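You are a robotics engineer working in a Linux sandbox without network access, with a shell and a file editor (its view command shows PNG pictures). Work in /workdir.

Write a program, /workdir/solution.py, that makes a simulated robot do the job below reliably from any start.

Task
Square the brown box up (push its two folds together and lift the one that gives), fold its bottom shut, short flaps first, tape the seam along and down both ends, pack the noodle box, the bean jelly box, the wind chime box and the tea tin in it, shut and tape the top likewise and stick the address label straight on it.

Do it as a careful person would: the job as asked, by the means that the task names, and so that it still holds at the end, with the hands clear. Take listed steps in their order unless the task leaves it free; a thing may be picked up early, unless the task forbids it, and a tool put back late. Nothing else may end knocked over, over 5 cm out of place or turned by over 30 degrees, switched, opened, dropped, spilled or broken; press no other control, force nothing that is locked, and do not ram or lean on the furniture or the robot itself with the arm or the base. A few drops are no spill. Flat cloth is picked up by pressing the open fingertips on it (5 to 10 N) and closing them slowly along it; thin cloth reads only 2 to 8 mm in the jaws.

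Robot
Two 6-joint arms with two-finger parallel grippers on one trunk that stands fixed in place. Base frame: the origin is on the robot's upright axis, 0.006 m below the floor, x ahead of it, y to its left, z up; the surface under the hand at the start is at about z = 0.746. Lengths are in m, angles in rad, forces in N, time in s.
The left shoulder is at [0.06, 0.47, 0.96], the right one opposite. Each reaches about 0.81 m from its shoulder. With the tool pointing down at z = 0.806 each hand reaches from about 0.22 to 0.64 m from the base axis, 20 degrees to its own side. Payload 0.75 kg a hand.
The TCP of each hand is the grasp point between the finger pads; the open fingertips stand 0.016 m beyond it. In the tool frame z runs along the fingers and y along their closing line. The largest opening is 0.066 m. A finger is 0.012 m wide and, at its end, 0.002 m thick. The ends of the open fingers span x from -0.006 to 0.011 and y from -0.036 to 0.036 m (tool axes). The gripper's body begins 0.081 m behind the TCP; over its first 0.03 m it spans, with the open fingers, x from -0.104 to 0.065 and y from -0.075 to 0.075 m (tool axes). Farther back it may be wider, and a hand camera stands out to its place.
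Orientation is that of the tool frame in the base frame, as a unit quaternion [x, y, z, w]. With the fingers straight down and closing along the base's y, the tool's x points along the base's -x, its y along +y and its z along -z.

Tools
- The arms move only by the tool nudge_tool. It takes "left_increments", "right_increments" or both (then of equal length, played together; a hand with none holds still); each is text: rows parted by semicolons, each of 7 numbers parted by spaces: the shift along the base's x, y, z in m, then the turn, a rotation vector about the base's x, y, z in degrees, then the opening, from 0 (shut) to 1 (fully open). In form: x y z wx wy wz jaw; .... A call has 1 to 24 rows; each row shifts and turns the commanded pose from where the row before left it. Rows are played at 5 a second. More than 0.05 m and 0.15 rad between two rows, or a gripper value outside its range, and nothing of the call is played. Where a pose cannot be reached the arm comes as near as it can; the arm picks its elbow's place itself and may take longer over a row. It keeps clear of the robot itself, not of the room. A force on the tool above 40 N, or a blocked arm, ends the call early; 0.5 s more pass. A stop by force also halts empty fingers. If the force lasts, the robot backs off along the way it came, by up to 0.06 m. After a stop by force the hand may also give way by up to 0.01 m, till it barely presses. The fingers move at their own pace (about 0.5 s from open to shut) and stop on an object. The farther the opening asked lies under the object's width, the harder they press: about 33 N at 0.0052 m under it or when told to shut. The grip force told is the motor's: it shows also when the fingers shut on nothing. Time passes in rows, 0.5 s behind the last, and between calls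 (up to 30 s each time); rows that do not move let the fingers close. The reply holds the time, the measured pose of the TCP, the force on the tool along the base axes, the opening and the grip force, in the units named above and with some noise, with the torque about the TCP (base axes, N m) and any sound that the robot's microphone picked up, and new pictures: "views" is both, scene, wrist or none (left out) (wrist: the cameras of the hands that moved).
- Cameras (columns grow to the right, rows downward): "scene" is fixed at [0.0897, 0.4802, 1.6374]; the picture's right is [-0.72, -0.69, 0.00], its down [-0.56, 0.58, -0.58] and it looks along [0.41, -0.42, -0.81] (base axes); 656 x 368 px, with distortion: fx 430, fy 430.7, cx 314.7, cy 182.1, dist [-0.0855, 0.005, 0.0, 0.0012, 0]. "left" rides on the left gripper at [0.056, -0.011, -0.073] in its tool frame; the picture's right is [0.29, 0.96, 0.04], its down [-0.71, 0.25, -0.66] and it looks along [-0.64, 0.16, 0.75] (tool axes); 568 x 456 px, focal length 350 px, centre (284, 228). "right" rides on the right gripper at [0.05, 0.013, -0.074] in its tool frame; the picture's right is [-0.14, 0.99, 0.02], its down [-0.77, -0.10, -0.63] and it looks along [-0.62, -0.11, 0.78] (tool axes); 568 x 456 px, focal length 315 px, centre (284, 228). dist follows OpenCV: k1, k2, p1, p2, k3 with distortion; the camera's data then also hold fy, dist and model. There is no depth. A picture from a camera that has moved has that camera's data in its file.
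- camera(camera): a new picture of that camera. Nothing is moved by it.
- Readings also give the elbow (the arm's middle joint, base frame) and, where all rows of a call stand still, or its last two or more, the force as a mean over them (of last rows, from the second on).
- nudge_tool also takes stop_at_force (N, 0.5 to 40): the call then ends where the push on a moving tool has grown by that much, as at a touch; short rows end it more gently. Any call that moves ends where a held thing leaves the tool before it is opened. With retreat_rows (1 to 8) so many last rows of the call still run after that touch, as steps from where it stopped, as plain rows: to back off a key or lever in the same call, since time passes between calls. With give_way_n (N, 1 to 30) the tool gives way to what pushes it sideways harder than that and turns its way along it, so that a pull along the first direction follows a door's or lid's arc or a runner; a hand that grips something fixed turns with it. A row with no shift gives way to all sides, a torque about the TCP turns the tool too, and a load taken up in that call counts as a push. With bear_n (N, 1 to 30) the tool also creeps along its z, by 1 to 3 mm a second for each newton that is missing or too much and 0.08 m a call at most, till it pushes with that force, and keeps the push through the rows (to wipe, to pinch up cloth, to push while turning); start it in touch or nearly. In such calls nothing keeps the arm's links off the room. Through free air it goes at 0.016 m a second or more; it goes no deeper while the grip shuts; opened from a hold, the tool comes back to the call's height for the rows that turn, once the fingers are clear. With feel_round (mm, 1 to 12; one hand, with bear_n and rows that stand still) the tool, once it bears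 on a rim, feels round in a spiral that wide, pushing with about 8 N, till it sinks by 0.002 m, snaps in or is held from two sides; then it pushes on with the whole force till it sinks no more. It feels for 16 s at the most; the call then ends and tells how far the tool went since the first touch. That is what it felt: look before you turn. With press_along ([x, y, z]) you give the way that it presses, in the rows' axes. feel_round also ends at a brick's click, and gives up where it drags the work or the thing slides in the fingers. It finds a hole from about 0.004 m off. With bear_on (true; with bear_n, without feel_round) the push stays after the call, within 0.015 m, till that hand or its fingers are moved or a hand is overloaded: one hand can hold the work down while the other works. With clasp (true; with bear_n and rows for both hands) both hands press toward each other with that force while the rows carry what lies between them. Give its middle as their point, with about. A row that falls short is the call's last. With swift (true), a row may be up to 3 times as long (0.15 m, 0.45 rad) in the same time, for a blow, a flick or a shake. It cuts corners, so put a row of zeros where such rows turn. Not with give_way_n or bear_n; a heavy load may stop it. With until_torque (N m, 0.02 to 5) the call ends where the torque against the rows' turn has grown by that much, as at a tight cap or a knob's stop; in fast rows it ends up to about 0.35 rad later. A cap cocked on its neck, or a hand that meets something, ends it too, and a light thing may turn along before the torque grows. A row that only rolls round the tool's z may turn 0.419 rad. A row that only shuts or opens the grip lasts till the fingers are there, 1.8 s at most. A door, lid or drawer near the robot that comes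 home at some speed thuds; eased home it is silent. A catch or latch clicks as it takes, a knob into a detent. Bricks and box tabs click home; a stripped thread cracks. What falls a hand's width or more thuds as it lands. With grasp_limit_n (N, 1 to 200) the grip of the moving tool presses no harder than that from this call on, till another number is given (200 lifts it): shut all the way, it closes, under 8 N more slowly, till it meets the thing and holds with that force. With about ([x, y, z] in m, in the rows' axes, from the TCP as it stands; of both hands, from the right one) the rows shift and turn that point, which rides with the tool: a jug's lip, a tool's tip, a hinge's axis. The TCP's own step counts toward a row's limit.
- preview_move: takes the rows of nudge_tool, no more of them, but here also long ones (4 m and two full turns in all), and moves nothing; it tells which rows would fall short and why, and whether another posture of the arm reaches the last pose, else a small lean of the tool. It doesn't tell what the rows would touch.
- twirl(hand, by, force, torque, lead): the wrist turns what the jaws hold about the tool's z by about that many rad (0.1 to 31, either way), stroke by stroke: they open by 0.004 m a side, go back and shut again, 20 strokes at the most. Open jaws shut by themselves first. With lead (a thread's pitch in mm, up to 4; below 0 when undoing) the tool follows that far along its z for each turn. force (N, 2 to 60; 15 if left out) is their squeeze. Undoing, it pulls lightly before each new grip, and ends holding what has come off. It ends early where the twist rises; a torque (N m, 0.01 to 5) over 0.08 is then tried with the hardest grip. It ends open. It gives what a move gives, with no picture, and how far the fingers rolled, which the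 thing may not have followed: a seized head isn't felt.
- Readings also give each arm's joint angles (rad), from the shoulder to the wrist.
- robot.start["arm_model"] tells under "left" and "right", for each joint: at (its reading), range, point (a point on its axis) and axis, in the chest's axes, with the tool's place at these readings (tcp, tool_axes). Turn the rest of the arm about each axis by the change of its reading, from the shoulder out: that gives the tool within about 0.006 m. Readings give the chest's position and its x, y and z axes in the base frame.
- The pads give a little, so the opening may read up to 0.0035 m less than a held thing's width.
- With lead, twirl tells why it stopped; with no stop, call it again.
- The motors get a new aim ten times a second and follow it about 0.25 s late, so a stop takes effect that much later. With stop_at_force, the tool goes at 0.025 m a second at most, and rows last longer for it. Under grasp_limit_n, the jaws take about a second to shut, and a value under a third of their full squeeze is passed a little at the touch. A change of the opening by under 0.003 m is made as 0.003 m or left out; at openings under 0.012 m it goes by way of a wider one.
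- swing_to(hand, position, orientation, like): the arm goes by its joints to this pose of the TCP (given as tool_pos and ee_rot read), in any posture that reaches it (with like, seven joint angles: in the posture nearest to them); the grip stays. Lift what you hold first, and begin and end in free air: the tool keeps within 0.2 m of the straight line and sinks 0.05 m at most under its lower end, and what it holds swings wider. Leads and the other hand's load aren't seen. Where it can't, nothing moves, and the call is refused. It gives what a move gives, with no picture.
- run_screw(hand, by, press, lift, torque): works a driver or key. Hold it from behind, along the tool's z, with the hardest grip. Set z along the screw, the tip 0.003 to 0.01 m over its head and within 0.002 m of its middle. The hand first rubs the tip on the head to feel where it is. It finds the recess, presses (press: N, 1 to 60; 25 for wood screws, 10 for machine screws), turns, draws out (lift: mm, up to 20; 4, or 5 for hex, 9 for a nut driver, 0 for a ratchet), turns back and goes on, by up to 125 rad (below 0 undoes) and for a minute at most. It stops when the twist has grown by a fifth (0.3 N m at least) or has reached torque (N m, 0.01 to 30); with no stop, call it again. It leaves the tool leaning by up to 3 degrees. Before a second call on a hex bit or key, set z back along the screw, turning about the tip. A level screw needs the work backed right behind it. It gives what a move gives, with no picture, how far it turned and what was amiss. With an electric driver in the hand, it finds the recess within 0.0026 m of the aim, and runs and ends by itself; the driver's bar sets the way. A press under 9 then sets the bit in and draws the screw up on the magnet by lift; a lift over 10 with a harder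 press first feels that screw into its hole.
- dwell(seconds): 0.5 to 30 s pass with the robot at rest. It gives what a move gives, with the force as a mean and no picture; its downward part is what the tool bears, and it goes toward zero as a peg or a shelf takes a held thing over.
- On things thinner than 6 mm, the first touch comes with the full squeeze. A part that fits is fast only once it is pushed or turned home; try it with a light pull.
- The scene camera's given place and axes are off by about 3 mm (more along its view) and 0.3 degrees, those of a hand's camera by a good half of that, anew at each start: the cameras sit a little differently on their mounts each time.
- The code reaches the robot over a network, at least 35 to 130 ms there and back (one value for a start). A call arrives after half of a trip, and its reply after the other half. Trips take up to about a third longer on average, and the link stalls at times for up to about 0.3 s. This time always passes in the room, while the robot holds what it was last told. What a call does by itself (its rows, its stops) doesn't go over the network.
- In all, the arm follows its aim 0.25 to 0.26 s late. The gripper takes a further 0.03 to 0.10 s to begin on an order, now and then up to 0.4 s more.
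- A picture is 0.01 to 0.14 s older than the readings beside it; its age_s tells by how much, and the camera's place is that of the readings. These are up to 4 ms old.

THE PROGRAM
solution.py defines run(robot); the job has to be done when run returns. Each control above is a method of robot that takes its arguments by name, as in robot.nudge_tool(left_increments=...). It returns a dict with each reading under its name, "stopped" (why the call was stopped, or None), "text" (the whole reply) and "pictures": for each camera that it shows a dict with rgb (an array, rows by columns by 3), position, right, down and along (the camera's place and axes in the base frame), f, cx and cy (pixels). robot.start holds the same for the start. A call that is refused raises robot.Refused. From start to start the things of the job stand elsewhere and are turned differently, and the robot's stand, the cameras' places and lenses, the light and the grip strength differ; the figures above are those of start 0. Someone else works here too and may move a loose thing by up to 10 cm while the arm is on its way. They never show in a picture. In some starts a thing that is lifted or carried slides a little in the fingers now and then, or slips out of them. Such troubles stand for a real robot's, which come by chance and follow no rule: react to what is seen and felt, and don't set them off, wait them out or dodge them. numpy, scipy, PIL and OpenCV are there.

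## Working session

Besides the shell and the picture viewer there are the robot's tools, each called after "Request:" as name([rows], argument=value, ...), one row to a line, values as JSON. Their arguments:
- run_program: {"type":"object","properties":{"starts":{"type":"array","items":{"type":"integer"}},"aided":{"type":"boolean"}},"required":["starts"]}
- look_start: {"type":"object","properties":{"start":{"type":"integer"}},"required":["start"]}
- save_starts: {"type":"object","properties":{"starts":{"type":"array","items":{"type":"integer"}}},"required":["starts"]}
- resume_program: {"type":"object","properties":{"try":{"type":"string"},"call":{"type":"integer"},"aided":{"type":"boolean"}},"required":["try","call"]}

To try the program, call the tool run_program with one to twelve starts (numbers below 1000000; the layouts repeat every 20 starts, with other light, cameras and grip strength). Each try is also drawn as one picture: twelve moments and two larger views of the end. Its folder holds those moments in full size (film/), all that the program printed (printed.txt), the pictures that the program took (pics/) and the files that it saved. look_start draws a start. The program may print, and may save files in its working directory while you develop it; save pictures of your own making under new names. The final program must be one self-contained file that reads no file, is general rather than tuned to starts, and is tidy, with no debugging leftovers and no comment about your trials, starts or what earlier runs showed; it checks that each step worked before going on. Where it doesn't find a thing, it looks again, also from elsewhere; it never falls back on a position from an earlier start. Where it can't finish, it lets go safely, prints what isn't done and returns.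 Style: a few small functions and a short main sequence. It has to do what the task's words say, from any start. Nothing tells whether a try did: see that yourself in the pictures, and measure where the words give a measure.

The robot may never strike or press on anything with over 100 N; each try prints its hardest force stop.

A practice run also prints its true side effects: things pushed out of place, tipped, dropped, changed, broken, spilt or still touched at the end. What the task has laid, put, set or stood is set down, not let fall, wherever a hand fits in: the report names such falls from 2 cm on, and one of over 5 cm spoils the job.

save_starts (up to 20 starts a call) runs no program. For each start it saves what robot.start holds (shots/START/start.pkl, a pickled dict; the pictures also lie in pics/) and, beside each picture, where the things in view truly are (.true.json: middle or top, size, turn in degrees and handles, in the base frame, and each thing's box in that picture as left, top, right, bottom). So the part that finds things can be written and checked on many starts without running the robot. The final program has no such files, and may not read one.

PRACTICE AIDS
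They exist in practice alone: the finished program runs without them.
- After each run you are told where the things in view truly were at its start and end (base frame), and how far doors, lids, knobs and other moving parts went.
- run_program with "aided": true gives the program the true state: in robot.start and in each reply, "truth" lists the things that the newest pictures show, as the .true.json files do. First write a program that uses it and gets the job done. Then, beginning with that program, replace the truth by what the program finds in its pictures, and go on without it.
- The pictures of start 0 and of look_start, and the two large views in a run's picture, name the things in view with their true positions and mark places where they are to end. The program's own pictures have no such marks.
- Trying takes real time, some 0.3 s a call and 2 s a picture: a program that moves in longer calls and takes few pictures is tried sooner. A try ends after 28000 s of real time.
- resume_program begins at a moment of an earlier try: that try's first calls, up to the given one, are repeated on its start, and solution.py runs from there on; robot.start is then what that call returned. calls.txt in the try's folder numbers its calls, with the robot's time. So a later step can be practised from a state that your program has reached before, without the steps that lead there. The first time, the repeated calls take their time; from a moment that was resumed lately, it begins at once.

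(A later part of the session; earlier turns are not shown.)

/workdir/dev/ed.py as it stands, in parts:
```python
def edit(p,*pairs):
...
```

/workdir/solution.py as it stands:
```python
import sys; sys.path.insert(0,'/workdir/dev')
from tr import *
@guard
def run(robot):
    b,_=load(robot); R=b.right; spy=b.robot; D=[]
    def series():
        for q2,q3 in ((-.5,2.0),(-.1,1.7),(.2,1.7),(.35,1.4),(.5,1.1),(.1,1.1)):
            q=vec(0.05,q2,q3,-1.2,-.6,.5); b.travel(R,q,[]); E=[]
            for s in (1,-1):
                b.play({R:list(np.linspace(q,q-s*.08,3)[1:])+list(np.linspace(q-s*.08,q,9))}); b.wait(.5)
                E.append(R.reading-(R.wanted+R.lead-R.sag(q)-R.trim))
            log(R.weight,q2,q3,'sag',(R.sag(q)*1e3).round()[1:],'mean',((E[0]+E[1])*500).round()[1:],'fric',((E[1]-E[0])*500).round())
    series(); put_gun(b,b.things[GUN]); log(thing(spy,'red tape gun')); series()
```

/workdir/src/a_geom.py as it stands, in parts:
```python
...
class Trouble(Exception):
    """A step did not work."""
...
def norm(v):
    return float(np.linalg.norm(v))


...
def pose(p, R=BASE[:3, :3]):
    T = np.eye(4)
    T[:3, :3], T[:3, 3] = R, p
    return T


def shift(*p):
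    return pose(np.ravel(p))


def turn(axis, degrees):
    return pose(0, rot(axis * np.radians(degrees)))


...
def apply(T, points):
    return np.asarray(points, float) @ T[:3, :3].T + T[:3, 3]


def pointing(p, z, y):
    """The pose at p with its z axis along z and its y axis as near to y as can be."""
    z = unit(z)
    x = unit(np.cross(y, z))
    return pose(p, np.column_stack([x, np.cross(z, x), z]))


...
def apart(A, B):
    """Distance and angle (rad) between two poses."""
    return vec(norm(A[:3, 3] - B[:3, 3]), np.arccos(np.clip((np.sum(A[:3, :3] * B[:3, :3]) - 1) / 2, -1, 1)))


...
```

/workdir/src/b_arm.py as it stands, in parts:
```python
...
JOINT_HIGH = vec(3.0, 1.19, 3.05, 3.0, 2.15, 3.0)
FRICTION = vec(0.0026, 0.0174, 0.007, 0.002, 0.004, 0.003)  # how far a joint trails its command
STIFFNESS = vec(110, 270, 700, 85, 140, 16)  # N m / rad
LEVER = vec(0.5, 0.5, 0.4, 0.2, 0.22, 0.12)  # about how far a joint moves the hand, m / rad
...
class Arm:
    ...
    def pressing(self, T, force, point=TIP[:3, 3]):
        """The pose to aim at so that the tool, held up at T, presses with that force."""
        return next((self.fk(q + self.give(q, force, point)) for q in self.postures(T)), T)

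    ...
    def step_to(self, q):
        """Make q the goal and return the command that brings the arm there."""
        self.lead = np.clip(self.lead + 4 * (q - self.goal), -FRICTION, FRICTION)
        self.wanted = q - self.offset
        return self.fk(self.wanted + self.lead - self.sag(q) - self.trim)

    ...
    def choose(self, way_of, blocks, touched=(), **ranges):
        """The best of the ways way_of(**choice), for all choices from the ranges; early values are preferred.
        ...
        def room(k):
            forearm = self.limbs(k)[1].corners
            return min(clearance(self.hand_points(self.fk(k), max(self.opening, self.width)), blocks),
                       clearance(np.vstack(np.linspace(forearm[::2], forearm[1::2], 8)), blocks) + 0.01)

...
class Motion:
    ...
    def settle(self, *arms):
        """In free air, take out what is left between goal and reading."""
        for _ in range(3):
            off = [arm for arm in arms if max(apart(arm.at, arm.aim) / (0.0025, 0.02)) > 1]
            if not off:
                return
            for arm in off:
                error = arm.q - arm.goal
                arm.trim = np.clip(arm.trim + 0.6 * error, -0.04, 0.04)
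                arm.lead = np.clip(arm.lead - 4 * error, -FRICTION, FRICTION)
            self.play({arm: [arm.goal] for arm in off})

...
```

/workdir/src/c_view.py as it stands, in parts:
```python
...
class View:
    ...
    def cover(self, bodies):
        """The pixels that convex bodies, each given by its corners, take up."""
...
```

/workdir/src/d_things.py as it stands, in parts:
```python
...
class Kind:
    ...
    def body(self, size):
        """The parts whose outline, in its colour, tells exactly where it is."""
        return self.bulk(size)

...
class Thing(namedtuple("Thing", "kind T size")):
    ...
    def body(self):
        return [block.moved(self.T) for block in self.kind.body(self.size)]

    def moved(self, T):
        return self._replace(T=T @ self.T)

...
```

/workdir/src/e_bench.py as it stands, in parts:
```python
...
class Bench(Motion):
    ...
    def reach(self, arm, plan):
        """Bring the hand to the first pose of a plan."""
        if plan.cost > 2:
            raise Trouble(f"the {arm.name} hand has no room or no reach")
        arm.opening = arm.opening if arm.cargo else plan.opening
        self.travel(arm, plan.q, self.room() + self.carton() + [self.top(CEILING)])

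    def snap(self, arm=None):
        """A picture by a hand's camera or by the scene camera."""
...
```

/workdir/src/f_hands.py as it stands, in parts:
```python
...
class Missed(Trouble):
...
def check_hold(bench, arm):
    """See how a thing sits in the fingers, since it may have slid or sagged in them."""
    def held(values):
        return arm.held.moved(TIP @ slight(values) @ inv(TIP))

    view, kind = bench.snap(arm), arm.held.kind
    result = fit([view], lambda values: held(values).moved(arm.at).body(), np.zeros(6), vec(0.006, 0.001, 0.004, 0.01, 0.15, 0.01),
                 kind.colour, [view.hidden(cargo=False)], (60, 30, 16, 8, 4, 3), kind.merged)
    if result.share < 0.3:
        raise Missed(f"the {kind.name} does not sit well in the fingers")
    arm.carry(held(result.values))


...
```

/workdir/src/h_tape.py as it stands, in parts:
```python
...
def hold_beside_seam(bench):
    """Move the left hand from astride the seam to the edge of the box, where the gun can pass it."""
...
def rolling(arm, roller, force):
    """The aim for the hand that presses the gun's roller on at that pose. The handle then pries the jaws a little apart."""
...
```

```bash
cd /workdir && cat dev/main_runner.py dev/tr.py dev/dry.py dev/dry_more.py dev/ed.py; cat dry.sh logs.sh; cat ckpt/index.txt
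```

```text
import sys; sys.path.insert(0,'/workdir/dev')
from tr import *
Arm.busy=False; Arm.held=None
def back(b):
    b.go(b.left,raised(b.left.at,.04)); b.left.busy=False; b.park(b.left); put_gun(b,b.things[GUN])
steps=dict(survey=Bench.survey,square=square_up,stand=lambda b:roll_box(b,on_work_spot(b,ACROSS)),short=fold_short_flaps,turn=lambda b:take_by_flaps(b,{b.right:3},on_work_spot(b,ASLANT)),
 long=fold_long_flaps,gun=take_gun,tape=run_tape,back=back,flip=flip)
def show(m,T,c,r):
    R=m.right; t=m.robot.truth['red tape gun']; H=R.at@R.held.T; v=np.subtract(t['centre'],t['handles'][0])@H[:3,:3]
    tw=np.degrees(np.arctan2(v[1],v[0]))-10.2; G=pose(t['centre'],H[:3,:3])@turn(Z,tw); P=apply(inv(T)@G,ROLLER.T[:3,3])
    return f"rol {((P-(0,0,TOP))*1e3).round()} tw {tw:.0f} dr {np.degrees(v[2]/.095):.0f} w {R.width*1e3:.1f} tq {np.dot(r['right_torque'],R.at[:3,2]):.2f} box {((T-m.box.T)[:3,3]*1e3).round()} {yaw_of(T):.0f} {T[2,:2].round(2)} "+flaps_txt(m.robot.truth)[5:19]
TRACE.update(every=1,show=show)
run=runner(steps,'tape')
"""Wraps the program's functions so that they log against the truth."""
import sys,time; sys.path.insert(0,'/workdir/dev')
import lab; from lab import *
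TRUE={'noodle box':('noodle box',90,180),'bean jelly box':('bean jelly box',90,180),'wind chime box':('wind chime box',0,90),'tea tin':('tea tin',0,1e-3),'tape gun':('red tape gun',0,360),'address label':('address label',0,360)}
def wrapm(owner,name):
    def deco(f):
        old=getattr(owner,name); setattr(owner,name,lambda *a,**k:f(old,*a,**k))
    return deco
def off(b,t):
    n,dy,per=TRUE[t.kind.name]; tr=b.robot.truth.get(n)
    return f"{n.split()[-2]} {np.r_[(t.T[:2,3]-tr['centre'][:2])*1e3,wrap(yaw_of(t.T)-tr['yaw']-dy,per)].round().astype(int)}" if tr else n
def short(c): return ' '.join(f"{k[:4]}={v:.3g}" if np.isscalar(v) else '' for k,v in (c or {}).items())
LAST={}
lab.print=lambda *a,**k: print(*a,**k) if k else log('  >',*[np.round(x,4) if isinstance(x,(float,np.ndarray)) else x for x in a])
@wrapm(lab,'fit')
def _(old,views,blocks_of,guess,doubt,colour,hidden,*a,**k):
    r=old(views,blocks_of,guess,doubt,colour,hidden,*a,**k); LAST.setdefault('fits',[]).append((r,views,blocks_of(r.values),hidden)); return r
def keep(b,tag):
    F=LAST.pop('fits',[])
    if F: r,views,blocks,hidden=max(F,key=lambda f:f[0].share); dump((r,[strip(v) for v in views],blocks,b),'fit_%03d_%s.pkl'%(b.robot.n,tag))
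    return [int(f[0].share*100) for f in F]
def strip(v):
    w=View.__new__(View); w.__dict__={k:x for k,x in v.__dict__.items() if k not in('rgb','tint','lightness')}; return w
@wrapm(Bench,'locate')
def _(old,b,kind,views,near=None):
    LAST.pop('fits',0); t,s=old(b,kind,views,near); log('  locate',off(b,t),'%.2f'%s,'near' if near else '')
    if near or s<.6: keep(b,kind.name.split()[-2])
    return t,s
@wrapm(Bench,'calibrate')
def _(old,b,views):
    r=old(b,views); from data import true_flatbox
    if b.robot.truth: log('  cal',((r.values[:4]-true_flatbox(b.robot.truth))*(1e3,1e3,1e3,1)).round(1),'%.2f'%r.share)
    dump(([strip(v) for v in views],b,b.robot.truth),'scan.pkl'); keep(b,'cal'); return r
@wrapm(Bench,'find_box')
def _(old,b,*a,**k):
    LAST.pop('fits',0); before=b.box
    try: return old(b,*a,**k)
    finally:
        s=f"  box {keep(b,'box')} moved {((b.box.T-before.T)[:2,3]*1e3).round()} {wrap(yaw_of(b.box.T)-yaw_of(before.T)):.0f} c={b.box.corner:.0f} {b.box.upper.round().astype(int)}"
        if b.robot.truth:
            T,c=true_box(b.robot,('scene','left','right')); s+=f" err {((b.box.T-T)[:3,3]*1e3).round()} {wrap(yaw_of(b.box.T)-yaw_of(T),180):.1f} "+flaps_txt(b.robot.truth)
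        log(s)
def flaps_txt(T):
    g=lambda n:'%.0f'%T[n]['now'] if n in T else '?'
    return 'c='+g('brown box left wall')+''.join(f" {e[0]}["+' '.join(g(f'brown box {w} {e} flap') for w in('right','back','left','front'))+']' for e in('bottom','top'))
@wrapm(Motion,'call')
def _(old,m,control,arms=(),**k):
    try: return old(m,control,arms,**k)
    except Trouble as e: log('  !',m.robot.n,str(e)[:150]); raise
def runner(steps,last=None):
    @guard
    def run(robot):
        if robot.start['clock']<.01:
            spy=Spy(robot); spy.truth={t['name']:t for t in robot.start.get('truth',[])}; b=Bench(spy); todo=list(steps)
        else: b,name=load(robot); todo=list(steps)[list(steps).index(name)+1:]
        for name in todo:
            steps[name](b); save(b,name)
            if name==last: break
    return run
@wrapm(Bench,'reach')
def _(old,b,arm,plan):
    if plan.cost>.45 or VERBOSE and plan.way and len(plan.way)>1: log(f'  plan {arm.name} {plan.cost:.2f}',short(plan.choice),why(b,arm,plan))
    return old(b,arm,plan)
VERBOSE=True
def why(b,arm,plan):
    if plan.q is None or not plan.way or plan.cost<.3: return ''
    Q=list(itertools.accumulate(plan.way[1:], lambda near, T: arm.ik(T, near), initial=plan.q)); k=int(np.argmax([arm.strain(q) for q in Q]))
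    G=[clearance(arm.hand_points(T,plan.opening),b.room()+b.loose()) for T in plan.way]
    return f"(strain {arm.strain(Q[k]):.2f}@{k}/{len(Q)} d={norm(arm.links(Q[k])[1]-arm.shoulder):.3f} q={Q[k].round(1)}; gap {min(G)*1e3:.0f}@{np.argmin(G)})"
@wrapm(Bench,'refine')
def _(old,b,thing,views,*a):
    if a: LAST.pop('fits',0)
    t,s=old(b,thing,views,*a)
    if a: log('  close',off(b,t),keep(b,'close'),'change',((t.T-thing.T)[:2,3]*1e3).round(1))
    return t,s
@wrapm(lab,'set_aside')
def _(old,b,kind,points):
    T=b.things[kind].T; log('  set aside',kind.name); old(b,kind,points); log('  by',(b.things[kind].T-T)[:2,3])
@wrapm(lab,'check_hold')
def _(old,b,arm):
    LAST.pop('fits',0)
    try: old(b,arm)
    finally:
        if 'fits' in LAST:
            r=LAST['fits'][-1][0]; t=b.robot.truth.get(TRUE[arm.held.kind.name][0]); H=arm.held.moved(arm.at); s=''
            if t: s='err %s'%((apply(H.T,(0,0,.029 if H.kind is GUN else H.size[2]/2))-t['centre'])*1e3).round()
            if t and H.kind is GUN: s+=' handle %s'%(apply(inv(H.T),t['handles'][0])*1e3-apply(inv(H.T),t['centre'])*1e3).round()
            log('  hold',keep(b,'hold'),(r.values*([1e3]*3+[57.3]*3)).round(1),s)
TRACE={}   # every, cams, upto: split slow moves and log after each part
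def tipof(a,T=BASE): return (apply(inv(T)@a.at,TIP[:3,3])*1e3).round().astype(int)
@wrapm(Motion,'move')
def _(old,m,ways,speed=.1):
    n=len(next(iter(ways.values())))
    if not TRACE or speed>=.1: return old(m,ways,speed)
    k=TRACE.get('every',1)
    for i in range(0,n,k):
        old(m,{a:w[i:i+k] for a,w in ways.items()},speed); r=m.call('dwell',seconds=.5)
        T,c=true_box(m.robot,TRACE.get('cams',('scene',)))
        if 'show' in TRACE: log(f'   {min(i+k,n)}/{n} #{m.robot.n}',TRACE['show'](m,T,c,r))
        else: log(f'   {min(i+k,n)}/{n} #{m.robot.n}',flaps_txt(m.robot.truth),T[:3,3].round(3),'%.0f'%yaw_of(T),T[2,:3].round(2),*[f"{a.name[0]}{err(a).round().astype(int)}{np.round(r[a.name+'_contact_force']).astype(int)}" for a in ways])
        TRACE['upto']=TRACE.get('upto',99)-1
        if TRACE['upto']<=0: raise Trouble('trace over')
"""Kinematics-only run with true places: python3 dev/dry.py first last [layouts]"""
import sys,os,time; sys.path.insert(0,'/workdir/dev'); sys.path.insert(0,'/workdir')
os.makedirs('/workdir/tmp/dry',exist_ok=True); os.chdir('/workdir/tmp/dry')
import lab; from data import *
import solution, tr; tr.TRACE.clear()
tr.log=lambda *a: OUT.append(' '.join(map(str,a)).strip()); tr.VERBOSE='-v' in sys.argv; args=[a for a in sys.argv[1:] if a!='-v']
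class Fake:
    class Refused(Exception): pass
    def __init__(s,start): s.start=start; s.state=dict(start); s.t=0; s.n=0; s.truth={}
    def out(s,dt):
        s.t+=dt; s.n+=1
        for a in s.b.arms:
            s.state[a.name+'_joint angles']=np.insert(a.wanted,2,0); s.state[a.name+'_gripper_width']=a.opening; s.state[a.name+'_grasp_force']=22
            if a.opening==0:
                for t in s.b.things.values():
                    if norm(apply(t.T,t.kind.hold(t.size) if t.kind is not LABEL else (0,0,9))-apply(a.aim,TIP[:3,3]))<.01: s.state[a.name+'_gripper_width']=t.blocks()[-1].size[1]
                if a.cargo: s.state[a.name+'_gripper_width']=a.width
        return dict(s.state,text='',stopped=None)
    def swing_to(s,**k): return s.out(2)
    def nudge_tool(s,**k): return s.out(.6+max(v.count(';')+1 for v in k.values() if isinstance(v,str))/5)
    def dwell(s,seconds): return s.out(seconds)
Bench.snap=lambda b,arm=None: None
Bench.locate=lambda b,kind,views,near=None:(b.things[kind],1)
Bench.refine=lambda b,t,*a:(t,1)
def fb(b,**k):
    for a in b.free_arms():
        b.look(a,b.box.T[:3,3],0,45,.38)
    return b.box
Bench.find_box=fb
if os.path.exists('/workdir/dev/dry_more.py'): exec(open('/workdir/dev/dry_more.py').read())
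names=list(solution.steps); QUIET=[]
if ':' in args[0]: first,args[0]=args[0].split(':'); QUIET=names[:names.index(first)]
if 'square' in QUIET: solution.steps['square']=lambda b: setattr(b,'box',lying_carton(*(apply(b.box.T,(.1,0,0))[:2]*(0,1)+(work_spot(b)[0],0)),b.table[2,3],yaw_of(b.box.T),90))
for s,T in layouts():
    if args[1:] and str(s) not in args[1:]: continue
    OUT=[]; f=Fake(pickle.load(open(f'/workdir/shots/{s}/start.pkl','rb'))); b=f.b=Bench(f); p=true_flatbox(T); t0=time.time()
    b.box=lying_carton(*p,2); b.table=shift(np.clip(p[0]-.16,.235,.325),0,p[2])
    T.setdefault('red tape gun',dict(centre=[p[0]+.04,-.44],yaw=10,size=[0,0,0]))
    for n,(k,dy) in TRUE.items(): b.things[k]=Thing(k,level(*T[n]['centre'][:2],p[2],T[n]['yaw']+dy),vec(*T[n]['size'])[[1,0,2] if dy else [0,1,2]] if len(k.size) else vec())
    b.homes=dict(b.things)
    for a in b.arms: b.swing(a,PARKED)
    try:
        for name in names[1:names.index(args[0])+1]:
            k=len(OUT); solution.steps[name](b)
            if len(OUT)>k: OUT.insert(k,f'[{name}]')
            OUT[:]=[o for o in OUT if not o.startswith('>')]
            if name in QUIET: OUT.clear()
    except Trouble as e: OUT.append(f'FAIL [{name}] {e} @'+'>'.join(x.name for x in traceback.extract_tb(e.__traceback__) if '/src/' in x.filename))
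    print(s,'t=%.0f cpu=%.0f'%(f.t,time.time()-t0),' | '.join(OUT),flush=True)
_hd=lab.hold_down
def hd(b,T):
    try: _hd(b,T)
    except Trouble as e:
        if 'level' not in str(e): raise
lab.hold_down=hd
lab.check_hold=lambda b,arm:None

_play=Motion.play; NEAR={}
def play(m,paths,**k):
    if any(a.busy for a in m.arms) or len(paths)==2 or norm(m.left.aim[:3,3]-m.right.aim[:3,3])<.35:
        n=max(map(len,paths.values()))
        for i in range(0,n,2):
            ql,qr=(paths[a][min(i,len(paths[a])-1)] if a in paths else a.goal for a in m.arms)
            g=clearance(m.left.hand_points(m.left.fk(ql),m.left.opening),m.right.blocks(qr))
            if g<NEAR.get('g',.018): NEAR.update(g=g,at='>'.join(x.name+':%d'%x.lineno for x in traceback.extract_stack() if '/src/' in x.filename and 'b_arm' not in x.filename)+' %d/%d'%(i,n))
    _play(m,paths,**k)
    if NEAR: OUT.append('HANDS %.0f %s'%(NEAR['g']*1e3,NEAR['at'])); NEAR.clear()
Motion.play=play
if os.environ.get('NP'): Arm.pressing=lambda a,T,*k:T
def edit(p,*pairs):
    import glob; p=p if '/' in p else glob.glob('/workdir/src/'+p+'*.py')[0]
    s=open(p).read()
    for a,b in zip(pairs[::2],pairs[1::2]):
        if isinstance(a,tuple): i=s.index(a[0]); j=s.index(a[1],i) if a[1] else len(s); s=s[:i]+b+s[j:]; continue
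        assert s.count(a)==1,(s.count(a),a)
        s=s.replace(a,b)
    open(p,'w').write(s)
#!/bin/bash
# all layouts on two processors
cd /workdir; export OMP_NUM_THREADS=1 OPENBLAS_NUM_THREADS=1
python3 dev/dry.py "$@" 0 1 2 3 4 5 6 7 8 9 > tmp/d0.txt 2>&1 & python3 dev/dry.py "$@" 10 11 12 13 14 15 16 17 18 19 > tmp/d1.txt 2>&1; wait; cat tmp/d0.txt tmp/d1.txt | cut -c1-${W:-400}
#!/bin/bash
# logs of the newest run (all starts)
cd /workdir; N=${1:-$(ls runs | tail -1 | cut -c1-3)}; for d in runs/${N}_*; do echo "== $(basename $d)"; cat $d/log.txt; done
survey 055_start9 62 101.8_1.9288_0.9365_5.8150
sq0 061_start9 92 151.9_1.4629_0.9551_5.1350
survey 065_start19 62 104.0_1.9312_0.9335_5.7900
exp 065_start19 138 185.5_1.3410_0.9646_5.4220
exp 066_start19 179 236.8_1.3990_0.9981_5.2050
square 070_start19 179 264.2_1.4591_1.1283_7.2170
test 072_start19 215 296.9_1.2891_1.0732_2.4210
test 074_start19 211 315.6_1.3262_1.0832_5.9880
test 075_start19 210 321.2_1.3424_1.0831_12.0630
test 076_start19 320 422.8_1.3322_1.0847_5.5700
stand 077_start19 213 313.2_1.5336_1.2097_7.2490
fold 078_start19 278 398.1_1.4316_1.2981_7.1480
short 079_start19 230 346.7_1.5313_1.2027_7.2730
turn 079_start19 248 370.3_1.5327_1.2112_7.2690
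long 080_start19 303 411.5_1.3428_1.3259_7.2210
long 081_start19 288 409.1_1.3446_1.2378_8.2970
long 084_start19 278 395.5_1.3459_1.2119_7.4760
long 085_start19 278 396.9_1.3388_1.2123_7.3920
gun 085_start19 311 445.8_1.3386_1.6011_6.4490
tape 087_start19 390 533.1_1.4091_1.4303_5.4190
```

```bash
cd /workdir && cat dev/lab.py
```

```text
"""Development helpers: loads src/*.py into this namespace, logs, truth."""
import glob, pickle, sys, traceback
for _f in sorted(glob.glob('/workdir/src/*.py')):
    exec(compile(open(_f).read(), _f, 'exec'))
np.set_printoptions(precision=3, suppress=True, linewidth=200)
_log = None; DRY = False
def log(*a):
    global _log
    if _log is None: _log = open('log.txt', 'a')
    print(*a, file=_log, flush=True)
STD = ('clock','left_','right_','chest','left joints','right joints')
class Spy:
    """Counts calls and logs anything unusual in replies."""
    def __init__(s, robot, n=0): s._r = robot; s.n = n; s.start = robot.start; s.Refused = robot.Refused; s.truth = {}
    def __getattr__(s, name):
        def call(**kw):
            s.n += 1
            r = getattr(s._r, name)(**kw)
            extra = [l for l in r['text'].split('\n') if not l.startswith(STD+('stops so far',)) and l != 'taken']
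            if 'left_torque' in r: print(s.n,r['clock'],*[v for a in('left','right') for k in('_joint angles','_contact_force','_torque') for v in r[a+k]],file=open('readings.txt','a'))
            if extra: log('  #', s.n, name, extra)
            if r['pictures'] and 'truth' in r: s.fresh = {t['name']: t for t in r['truth']}; s.truth.update(s.fresh)
            return r
        return call
def box_state(spy, cams=('scene',)):
    T = {}
    for c in cams: spy.camera(camera=c); T.update(spy.fresh)
    s = ' '.join(''.join(w[0] for w in n.split()[2:]) + '=%.0f' % t['now'] for n, t in sorted(T.items(), key=lambda k: k[0].split()[::-1]) if 'now' in t)
    b = T.get('brown box'); i = T.get('brown box inside')
    return f"[{spy.n}] {s} | " + (f"{b['centre']} {b['yaw']} {b['tilt']}" if b else '') + (f" in {i['top']} {i['yaw']}" if i else '')
def err(arm): return ((arm.at - arm.aim)[:3, 3] * 1000).round(1)
def ortho(v, T, xr, yr, res=0.0004, grid=0.02):
    """Picture resampled on the xy plane of pose T, x to the right and y up, with a grid."""
    xs = np.arange(*xr, res); ys = np.arange(*yr, res)[::-1]
    G = np.stack([*np.meshgrid(xs, ys), np.zeros((len(ys), len(xs)))], -1)
    im = np.nan_to_num(v.sample(v.project(apply(T, G)))).astype(np.uint8)[..., ::-1].copy()
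    if grid:
        o = im.copy()
        for g in np.arange(np.ceil(xr[0]/grid), xr[1]/grid) * grid:
            c = int((g - xr[0]) / res); cv2.line(o, (c, 0), (c, len(ys)), (0, 255, 0) if abs(g) > 1e-6 else (0, 0, 255))
        for g in np.arange(np.ceil(yr[0]/grid), yr[1]/grid) * grid:
            r = int((ys[0] - g) / res); cv2.line(o, (0, r), (len(xs), r), (0, 255, 0) if abs(g) > 1e-6 else (0, 0, 255))
        im = cv2.addWeighted(im, 0.7, o, 0.3, 0)
        for g in np.arange(np.ceil(xr[0]/grid), xr[1]/grid) * grid: cv2.putText(im, '%d' % round(g*1000), (int((g - xr[0]) / res) + 1, 10), 0, 0.35, (0, 0, 255))
        for g in np.arange(np.ceil(yr[0]/grid), yr[1]/grid) * grid: cv2.putText(im, '%d' % round(g*1000), (1, int((ys[0] - g) / res) - 1), 0, 0.35, (0, 0, 255))
    return im
import os
KINDS={k.name:k for k in (NOODLES,JELLY,CHIME,TIN,GUN,LABEL)}
class _P(pickle.Pickler):
    def persistent_id(s,o): return o.name if isinstance(o,Kind) else 'robot' if isinstance(o,Spy) else None
def unpickle(f,spy=None):
    u=pickle.Unpickler(open(f,'rb')); u.persistent_load=lambda n:KINDS.get(n,spy); return u.load()
def dump(o,f): _P(open(f,'wb')).dump(o)
def save(b, name):
    """Checkpoint: resume with resume_program(try, call=n)."""
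    spy = b.robot; r = b.call('dwell',seconds=0.5)
    print(name, os.path.basename(os.getcwd()), spy.n, key(r), file=open('/workdir/ckpt/index.txt', 'a'))
    dump((b, spy.n, spy.truth, name), '/workdir/ckpt/%s.pkl' % key(r))
    log('CKPT', name, os.path.basename(os.getcwd()), spy.n, 't=%.0f'%r['clock'])
def key(r): return '%.1f_%.4f_%.4f_%.4f' % (r['clock'], sum(r['left_tool_pos']), sum(r['right_tool_pos']), sum(r['left_joint angles'])+sum(r['right_joint angles']))
def load(robot):
    k = vec(*map(float, key(robot.start).split('_')))
    f = min(glob.glob('/workdir/ckpt/*.pkl'), key=lambda f: norm((vec(*map(float, os.path.basename(f)[:-4].split('_'))) - k) * (0.0001, 1, 1, .3)))
    spy=Spy(robot); b, spy.n, spy.truth, name = unpickle(f,spy)
    if norm(k-vec(*map(float, os.path.basename(f)[:-4].split('_'))))>.01: log('loaded', f, key(robot.start))
    for a in b.arms: a.read(robot.start)
    return b, name
def guard(f):
    def run(robot):
        try: f(robot)
        except Exception as e: log('FAIL',repr(e)[:200],'>'.join(f'{x.name}:{x.lineno}' for x in traceback.extract_tb(e.__traceback__) if '/src/' in x.filename or not isinstance(e,Trouble)))
    return run
def thing(spy,name):
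    t=spy.truth.get(name,{}); return {k:t[k] for k in ('centre','yaw','tilt','handles','size') if k in t}
ROLLER0=vec(.1415,-.0505,.029)
def true_gun_in_hand(spy,R):
    """tool pose in the gun frame"""
    spy.camera(camera='right'); t=spy.truth['red tape gun']; c,h=apply(inv(R.at),[t['centre'],t['handles'][0]])
    x=unit((c-h)*(1,0,1)); T=pose((c[0],0.017,c[2]),np.column_stack([x,Y,np.cross(x,Y)]))@shift(0,0,-.029)
    return inv(T)
def true_flat(spy,name,cam='scene'):
    spy.camera(camera=cam); t=spy.truth[name]; return level(*t['centre'][:2],t['foot_top_z'][0],t['yaw'])
def true_box(spy,cams=('scene',)):
    """frame: x left->right wall, y front->back, z toward the bottom flaps; returns T, a"""
    T={}
    for c in dict.fromkeys(cams+('left','right')):
        if c in cams or sum('brown box' in n for n in T)<5: spy.camera(camera=c); T.update(spy.fresh)
    if sum('brown box' in n for n in T)<3: return BASE,np.nan
    walls={k:T['brown box %s wall'%k] for k in ('left','right','back') if 'brown box %s wall'%k in T}
    a=np.mean([180-w['now'] if k=='back' else w['now'] for k,w in walls.items()]) if walls else 90
    s=vec(cos(a),sin(a),0); n=vec(sin(a),-cos(a),0)
    mid={'front':-.08*s-.002*Y,'back':.08*s+.002*Y,'left':-.115*X-.002*n,'right':.115*X+.002*n}
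    P=[(mid['front'],T['brown box']['centre'])] if 'brown box' in T else []
    P+=[(mid[k],w['centre']) for k,w in walls.items()]
    for k in mid:
        for e,sg in (('bottom',1),('top',-1)):
            f=T.get(f'brown box {k} {e} flap')
            if f: P.append((mid[k]+sg*Z*(.0505 if k in('front','back') else .0465),f['pivot']))
    A,Bm=np.array(P).transpose(1,0,2); Rm=Rotation.align_vectors(Bm-Bm.mean(0),A-A.mean(0))[0].as_matrix()
    return pose(Bm.mean(0)-Rm@A.mean(0),Rm),a
def ptxt(T): return f"{T[:3,3].round(3)} yaw {yaw_of(T):.1f} up {T[2,:3].round(2)}"
```

```bash
cd /workdir && cp dev/main_runner.py solution.py && cat > tmp/e.py <<'EOF'
import sys; sys.path.insert(0,'/workdir/dev')
from ed import edit
edit('b',"FRICTION = vec(0.0026, 0.0174, 0.007, 0.002, 0.004, 0.003)  # how far a joint trails its command\nSTIFFNESS = vec(110, 270,",
 "FRICTION = vec(0.0026, 0.009, 0.007, 0.002, 0.004, 0.003)  # how far a joint trails its command\nLOAD_FRICTION = vec(0, 0.44, 0, 0, 0, 0)  # and how much more, as a share of its sag\nSTIFFNESS = vec(110, 230,",
 "        self.lead = np.clip(self.lead + 4 * (q - self.goal), -FRICTION, FRICTION)\n        self.wanted = q - self.offset\n        return self.fk(self.wanted + self.lead - self.sag(q) - self.trim)",
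 "        sag = self.sag(q)\n        friction = FRICTION + LOAD_FRICTION * sag\n        self.lead = np.clip(self.lead + 4 * (q - self.goal), -friction, friction)\n        self.wanted = q - self.offset\n        return self.fk(self.wanted + self.lead - sag - self.trim)",
 "                arm.lead = np.clip(arm.lead - 4 * error, -FRICTION, FRICTION)\n","                arm.lead = arm.lead - 4 * error\n")
edit('f',("    view, kind = bench.snap(arm), arm.held.kind","    if result.share < 0.3"),
'''    view, kind = bench.snap(arm), arm.held.kind
    result = max((fit([view], lambda values: held(values).moved(arm.at).body(), vec(0, 0, 0, 0, sag, 0),
                      vec(0.006, 0.001, 0.003, 0.01, 0.1, 0.01), kind.colour, [view.cover([]) > 0], (40, 20, 10, 5, 3), kind.merged)
                  for sag in (0, -0.2, -0.45, 0.2)), key=lambda result: result.share)
''')
EOF
python3 tmp/e.py; cat runs/087_start19/log.txt | cut -c1-170
```

```text
  plan right 0.40 open=0 lean=-5 (strain 0.76@0/23 d=0.515 q=[ 0.3  0.5  1.3 -1.4 -0.8  1.4]; gap 30@0)
  hold [68] [ 1.6 -0.2 -0.4 -0.1  2.3  0.3] err [  3. -10.  -0.] handle [-93. -16.   5.]
   1/9 #320 rol [133. -27. -63.] tw -1 dr -3 w 21.8 tq -0.03 box [-6.  6. -1.] -27 [0. 0.] b[90 90 90 90]
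   2/9 #323 rol [133. -22. -65.] tw 14 dr -3 w 25.2 tq -0.99 box [-7.  6. -1.] -28 [0. 0.] b[90 90 90 90]
  # 324 nudge_tool ['heard: rip']
   3/9 #326 rol [132. -23. -45.] tw 14 dr -3 w 25.3 tq -0.76 box [-7.  6. -1.] -27 [0. 0.] b[90 90 90 90]
  # 327 nudge_tool ['heard: rip']
   4/9 #329 rol [132. -23. -19.] tw 14 dr -3 w 25.3 tq -0.73 box [-7.  6. -1.] -27 [0. 0.] b[90 90 90 90]
   5/9 #332 rol [132. -23. -17.] tw 2 dr -3 w 22.3 tq 0.07 box [-7.  6. -1.] -27 [0. 0.] b[90 90 90 90]
   6/9 #335 rol [132. -25. -10.] tw 2 dr -3 w 22.1 tq -0.06 box [-7.  6. -1.] -27 [0. 0.] b[90 90 90 90]
   7/9 #338 rol [131. -27.  -8.] tw 2 dr -3 w 22.1 tq -0.50 box [-7.  6. -1.] -27 [0. 0.] b[90 90 90 90]
   8/9 #341 rol [131. -30. -12.] tw 2 dr -3 w 22.1 tq -0.20 box [-7.  6. -1.] -27 [0. 0.] b[90 90 90 90]
   9/9 #344 rol [131. -31. -19.] tw 11 dr -4 w 24.5 tq -0.76 box [-7.  6. -0.] -27 [ 0. -0.] b[90 90 90 90]
   1/1 #347 rol [130. -28. -21.] tw 7 dr -3 w 23.5 tq -0.21 box [-29.  13.  -1.] -27 [0. 0.] b[90 61 90 71]
   1/1 #351 rol [129. -73. -17.] tw 0 dr -3 w 21.8 tq -0.11 box [-31.  65.  -1.] -26 [0. 0.] b[90 90 90 53]
  > hold [0.002 0.    0.001]
   1/10 #354 rol [126. -78. -15.] tw 9 dr -3 w 24.0 tq -0.73 box [-31.  65.  -1.] -26 [0. 0.] b[90 90 90 53]
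   2/10 #357 rol [101. -67.   7.] tw 13 dr -4 w 25.3 tq -0.47 box [-51.  77.  -1.] -30 [0. 0.] b[90 90 90 30]
  # 359 nudge_tool ['heard: snap']
   3/10 #361 rol [-17. -65.   8.] tw 5 dr -14 w 22.8 tq -0.15 box [-52.  77.  -1.] -30 [0. 0.] b[91 90 90 38]
   4/10 #364 rol [-29. -61.   7.] tw 0 dr -15 w 21.8 tq 0.06 box [-51.  77.  -1.] -30 [0. 0.] b[91 90 90 40]
   5/10 #367 rol [-37. -60.   6.] tw -0 dr -15 w 21.8 tq 0.03 box [-51.  77.  -1.] -30 [0. 0.] b[91 90 90 42]
   6/10 #370 rol [-34. -57.   8.] tw 1 dr -16 w 21.8 tq -0.42 box [-51.  77.  -1.] -30 [0. 0.] b[91 90 90 45]
   7/10 #373 rol [  4. -61.  47.] tw -0 dr -17 w 21.8 tq 0.39 box [-51.  77.  -1.] -30 [0. 0.] b[91 90 90 47]
   8/10 #376 rol [  4. -60.  29.] tw -1 dr -17 w 21.8 tq 0.20 box [-51.  77.  -1.] -30 [0. 0.] b[91 90 90 50]
   9/10 #379 rol [  5. -55.  10.] tw 0 dr -21 w 21.8 tq 0.03 box [-52.  76.  -1.] -30 [ 0. -0.] b[91 90 90 67]
   10/10 #382 rol [ -4. -54.  10.] tw 17 dr -19 w 26.2 tq -1.08 box [-52.  77.  -1.] -30 [0. 0.] b[91 90 90 67]
   1/2 #385 rol [-28. -54.   9.] tw 17 dr -19 w 26.4 tq -0.75 box [-52.  76.  -1.] -30 [0. 0.] b[91 90 90 63]
   2/2 #388 rol [-93. -60.  46.] tw 0 dr -19 w 21.8 tq 0.16 box [-52.  77.  -1.] -30 [0. 0.] b[91 90 90 52]
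CKPT tape 087_start19 390 t=533
```

```bash
cd /workdir && cat > tmp/e.py <<'EOF'
import sys; sys.path.insert(0,'/workdir/dev')
from ed import edit
edit('h',("def rolling(",None),'''def rolling(arm, roller, force):
    """The pose of the hand that presses the gun's roller on at that pose. The handle then pries the jaws a little apart."""
    T = roller @ inv(arm.held.T @ ROLLER.T)
    grip = (T @ TIP)[:3, 3]
    torque = (np.cross(roller[:3, 3] - grip, force) + np.cross((T @ arm.cargo[0].T)[:3, 3] - grip, 0.8 * arm.weight * Z)) @ T[:3, 2]
    twists = np.arange(26)
    twist = np.interp(abs(torque), arm.squeeze * (0.025 + 0.022 * sin(twists)) / cos(twists) ** 2, twists) * np.sign(torque)
    return T @ TIP @ turn(Z, twist) @ inv(TIP)


def run_tape(bench):
    """Roll the tape up the far end, along the seam and down the near end, and part it there."""
    def on_box(x, z, side, lean, force, gap=0.0):
        outward = vec(cos(side), 0, sin(side))
        roller = box.T @ pointing(vec(x, 0, z) + (ROLLER.size[0] / 2 + gap) * outward, -Y, X) @ turn(Z, lean)
        push = -force * box.T[:3, :3] @ outward
        T = rolling(arm, roller, push)
        return T, push, (inv(T) @ roller)[:3, 3]

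    def roll(stages, speed=0.03):
        """Go through the stages, and lead on where the tape's drag keeps the roller from the last one."""
        lead = np.zeros(3)
        for _ in range(4):
            bench.go(arm, *(shift(lead) @ arm.pressing(*on_box(*stage)) for stage in stages), speed=speed)
            T, push, point = on_box(*stages[-1])
            lag = apply(T, point) - apply(arm.at, point)
            print("lag", lag @ box.T[:3, :3] * 1e3)
            lag -= push * (lag @ push) / (push @ push + 1e-6)
            if norm(lag) < 0.0035:
                return
            lead, stages = lead + lag, stages[-1:]
        raise Trouble("the tape gun is stuck")

    def up(lean):
        return [[(END, TOP + 0.05, 0, lean, 0, 0.03), (END, low, 0, lean, 0, 0.02), (END, low, 0, lean, 0, 0.008)],
                [(END, z, 0, lean, 4.5) for z in np.linspace(low, TOP - 0.003, 3)],
                [(END, TOP, 0, lean, 0), (END, TOP + 0.017, 0, lean, 0)], [(END - 0.006, TOP, 90, lean, 0, 0.005)],
                [(END - 0.006, TOP, 90, lean, 6), (0.075, TOP, 90, -5, 8)]]

    arm, box, low = bench.right, bench.box, TOP - DOWN_ENDS
    along = [[(0.03, TOP, 90, 8, 8), (-0.03, TOP, 90, 20, 8), (0.005 - END, TOP, 90, 50, 6)],
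             [(0.002 - END, TOP, 90, 55, 1), (-END, TOP, 135, 58, 0, 0.003), (-END, TOP - 0.006, 180, 60, 0, 0.003)],
             [(-END, z, 180, 60, 4.5) for z in np.linspace(TOP - 0.006, low, 3)],
             [(-END, low, 180, 60, 0), (-END, low, 180, 60, 0, 0.02), (-END, TOP + 0.07, 180, 30, 0, 0.05)]]
    bench.grip([arm], 0, 24)
    plan = arm.choose(lambda opening, lean: [arm.pressing(*on_box(*stage)) for stage in sum(up(lean) + along, [])], bench.room(),
                      opening=[0], lean=(-35, -25, -15, -5))
    bench.reach(arm, plan)
    for k, stages in enumerate(up(plan.choice["lean"])):
        if k in (0, 3):
            check_hold(bench, arm)
        roll(stages)
    hold_beside_seam(bench)
    for stages in along:
        roll(stages)
''')
EOF
python3 tmp/e.py; sed -i 's/P=apply(inv(T)@G,ROLLER.T\[:3,3\])/P=apply(inv(T)@G,ROLLER.T[:3,3]-(0,0,.029))/' dev/main_runner.py; cp dev/main_runner.py solution.py
```

```text
(no output)
```

Request:
resume_program(try="085_start19", call=311, aided=true)

```text
start 19: the program ran to its end; ended at 554 s after 100 calls; force stops 0; side effects: gift box back bottom is still touched; gift gun is still touched; picture: runs/089_start19/film.png
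truly, at the start (base frame, m): brown box middle [0.409, 0.058, 0.737], turned -84.0 degrees; noodle box middle [0.474, 0.418, 0.751], turned 100.0 degrees; brown box inside top [0.365, 0.054, 0.819], turned -84.0 degrees; bean jelly box middle [0.222, 0.46, 0.75], turned -173.0 degrees; wind chime box middle [0.298, 0.264, 0.762], turned -18.0 degrees; tea tin middle [0.319, -0.286, 0.77], turned -88.0 degrees; address label middle [0.536, 0.302, 0.81], turned -84.0 degrees; brown box back bottom flap middle [0.334, -0.11, 0.746], turned to 0.0 degrees (shut 90.0, open 0.0); brown box front bottom flap middle [0.318, 0.049, 0.737], turned to 0.0 degrees (shut 90.0, open 0.0); brown box back wall middle [0.425, -0.101, 0.746], turned to 178.0 degrees (shut 90.0, open 0.0); brown box left bottom flap middle [0.319, 0.085, 0.744], turned to 0.0 degrees (shut 90.0, open 0.0); brown box left wall middle [0.406, 0.093, 0.744], turned to 2.0 degrees (shut 90.0, open 0.0); brown box back top flap middle [0.516, -0.092, 0.746], turned to 0.0 degrees (shut 90.0, open 0.0); brown box front top flap middle [0.5, 0.067, 0.737], turned to 0.0 degrees (shut 90.0, open 0.0); brown box left top flap middle [0.493, 0.102, 0.744], turned to 0.0 degrees (shut 90.0, open 0.0); label feeder middle [0.562, 0.304, 0.773], turned -84.0 degrees
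truly, at the end (base frame, m): brown box middle [0.391, -0.114, 0.867], turned -27.0 degrees; noodle box middle [0.474, 0.418, 0.751], turned 100.0 degrees; brown box inside top [0.429, -0.041, 0.911], turned -27.0 degrees; wind chime box middle [0.298, 0.264, 0.762], turned -18.0 degrees; tea tin middle [0.319, -0.286, 0.77], turned -88.0 degrees; address label middle [0.536, 0.302, 0.81], turned -84.0 degrees; brown box back bottom flap middle [0.442, -0.001, 0.917], turned to 90.3 degrees (shut 90.0, open 0.0); brown box back wall middle [0.461, 0.035, 0.867], turned to 87.8 degrees (shut 90.0, open 0.0); red tape gun middle [0.236, 0.057, 1.125], turned -28.0 degrees; brown box left bottom flap middle [0.359, -0.003, 0.913], turned to 90.0 degrees (shut 90.0, open 0.0); brown box front bottom flap middle [0.41, -0.077, 0.917], turned to 90.2 degrees (shut 90.0, open 0.0); brown box right bottom flap middle [0.493, -0.076, 0.913], turned to 90.0 degrees (shut 90.0, open 0.0); brown box right wall middle [0.53, -0.093, 0.867], turned to 92.2 degrees (shut 90.0, open 0.0); brown box front top flap middle [0.391, -0.114, 0.775], turned to -0.3 degrees (shut 90.0, open 0.0); label feeder middle [0.562, 0.304, 0.773], turned -84.0 degrees; box leaflet middle [0.802, -0.014, 0.868], turned -84.0 degrees
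truly, parts that move: brown box back bottom flap turns from 90 (shut) to 0 (open) degrees: 0 at the start, 0 to 90.3 on the way, 90.3 at the end; brown box front bottom flap turns from 90 (shut) to 0 (open) degrees: 0 at the start, 0 to 90.3 on the way, 90.2 at the end; brown box back wall turns from 90 (shut) to 0 (open) degrees: 178 at the start, 87.7 to 178 on the way, 87.8 at the end; brown box left bottom flap turns from 90 (shut) to 0 (open) degrees: 0 at the start, 0 to 90 on the way, 90 at the end; brown box left wall turns from 90 (shut) to 0 (open) degrees: 2 at the start, 2 to 2 on the way, 2 at the end; brown box back top flap turns from 90 (shut) to 0 (open) degrees: 0 at the start, 0 to 0 on the way, 0 at the end; brown box front top flap turns from 90 (shut) to 0 (open) degrees: 0 at the start, -1 to 0 on the way, -0.3 at the end; brown box left top flap turns from 90 (shut) to 0 (open) degrees: 0 at the start, 0 to 0 on the way, 0 at the end
```

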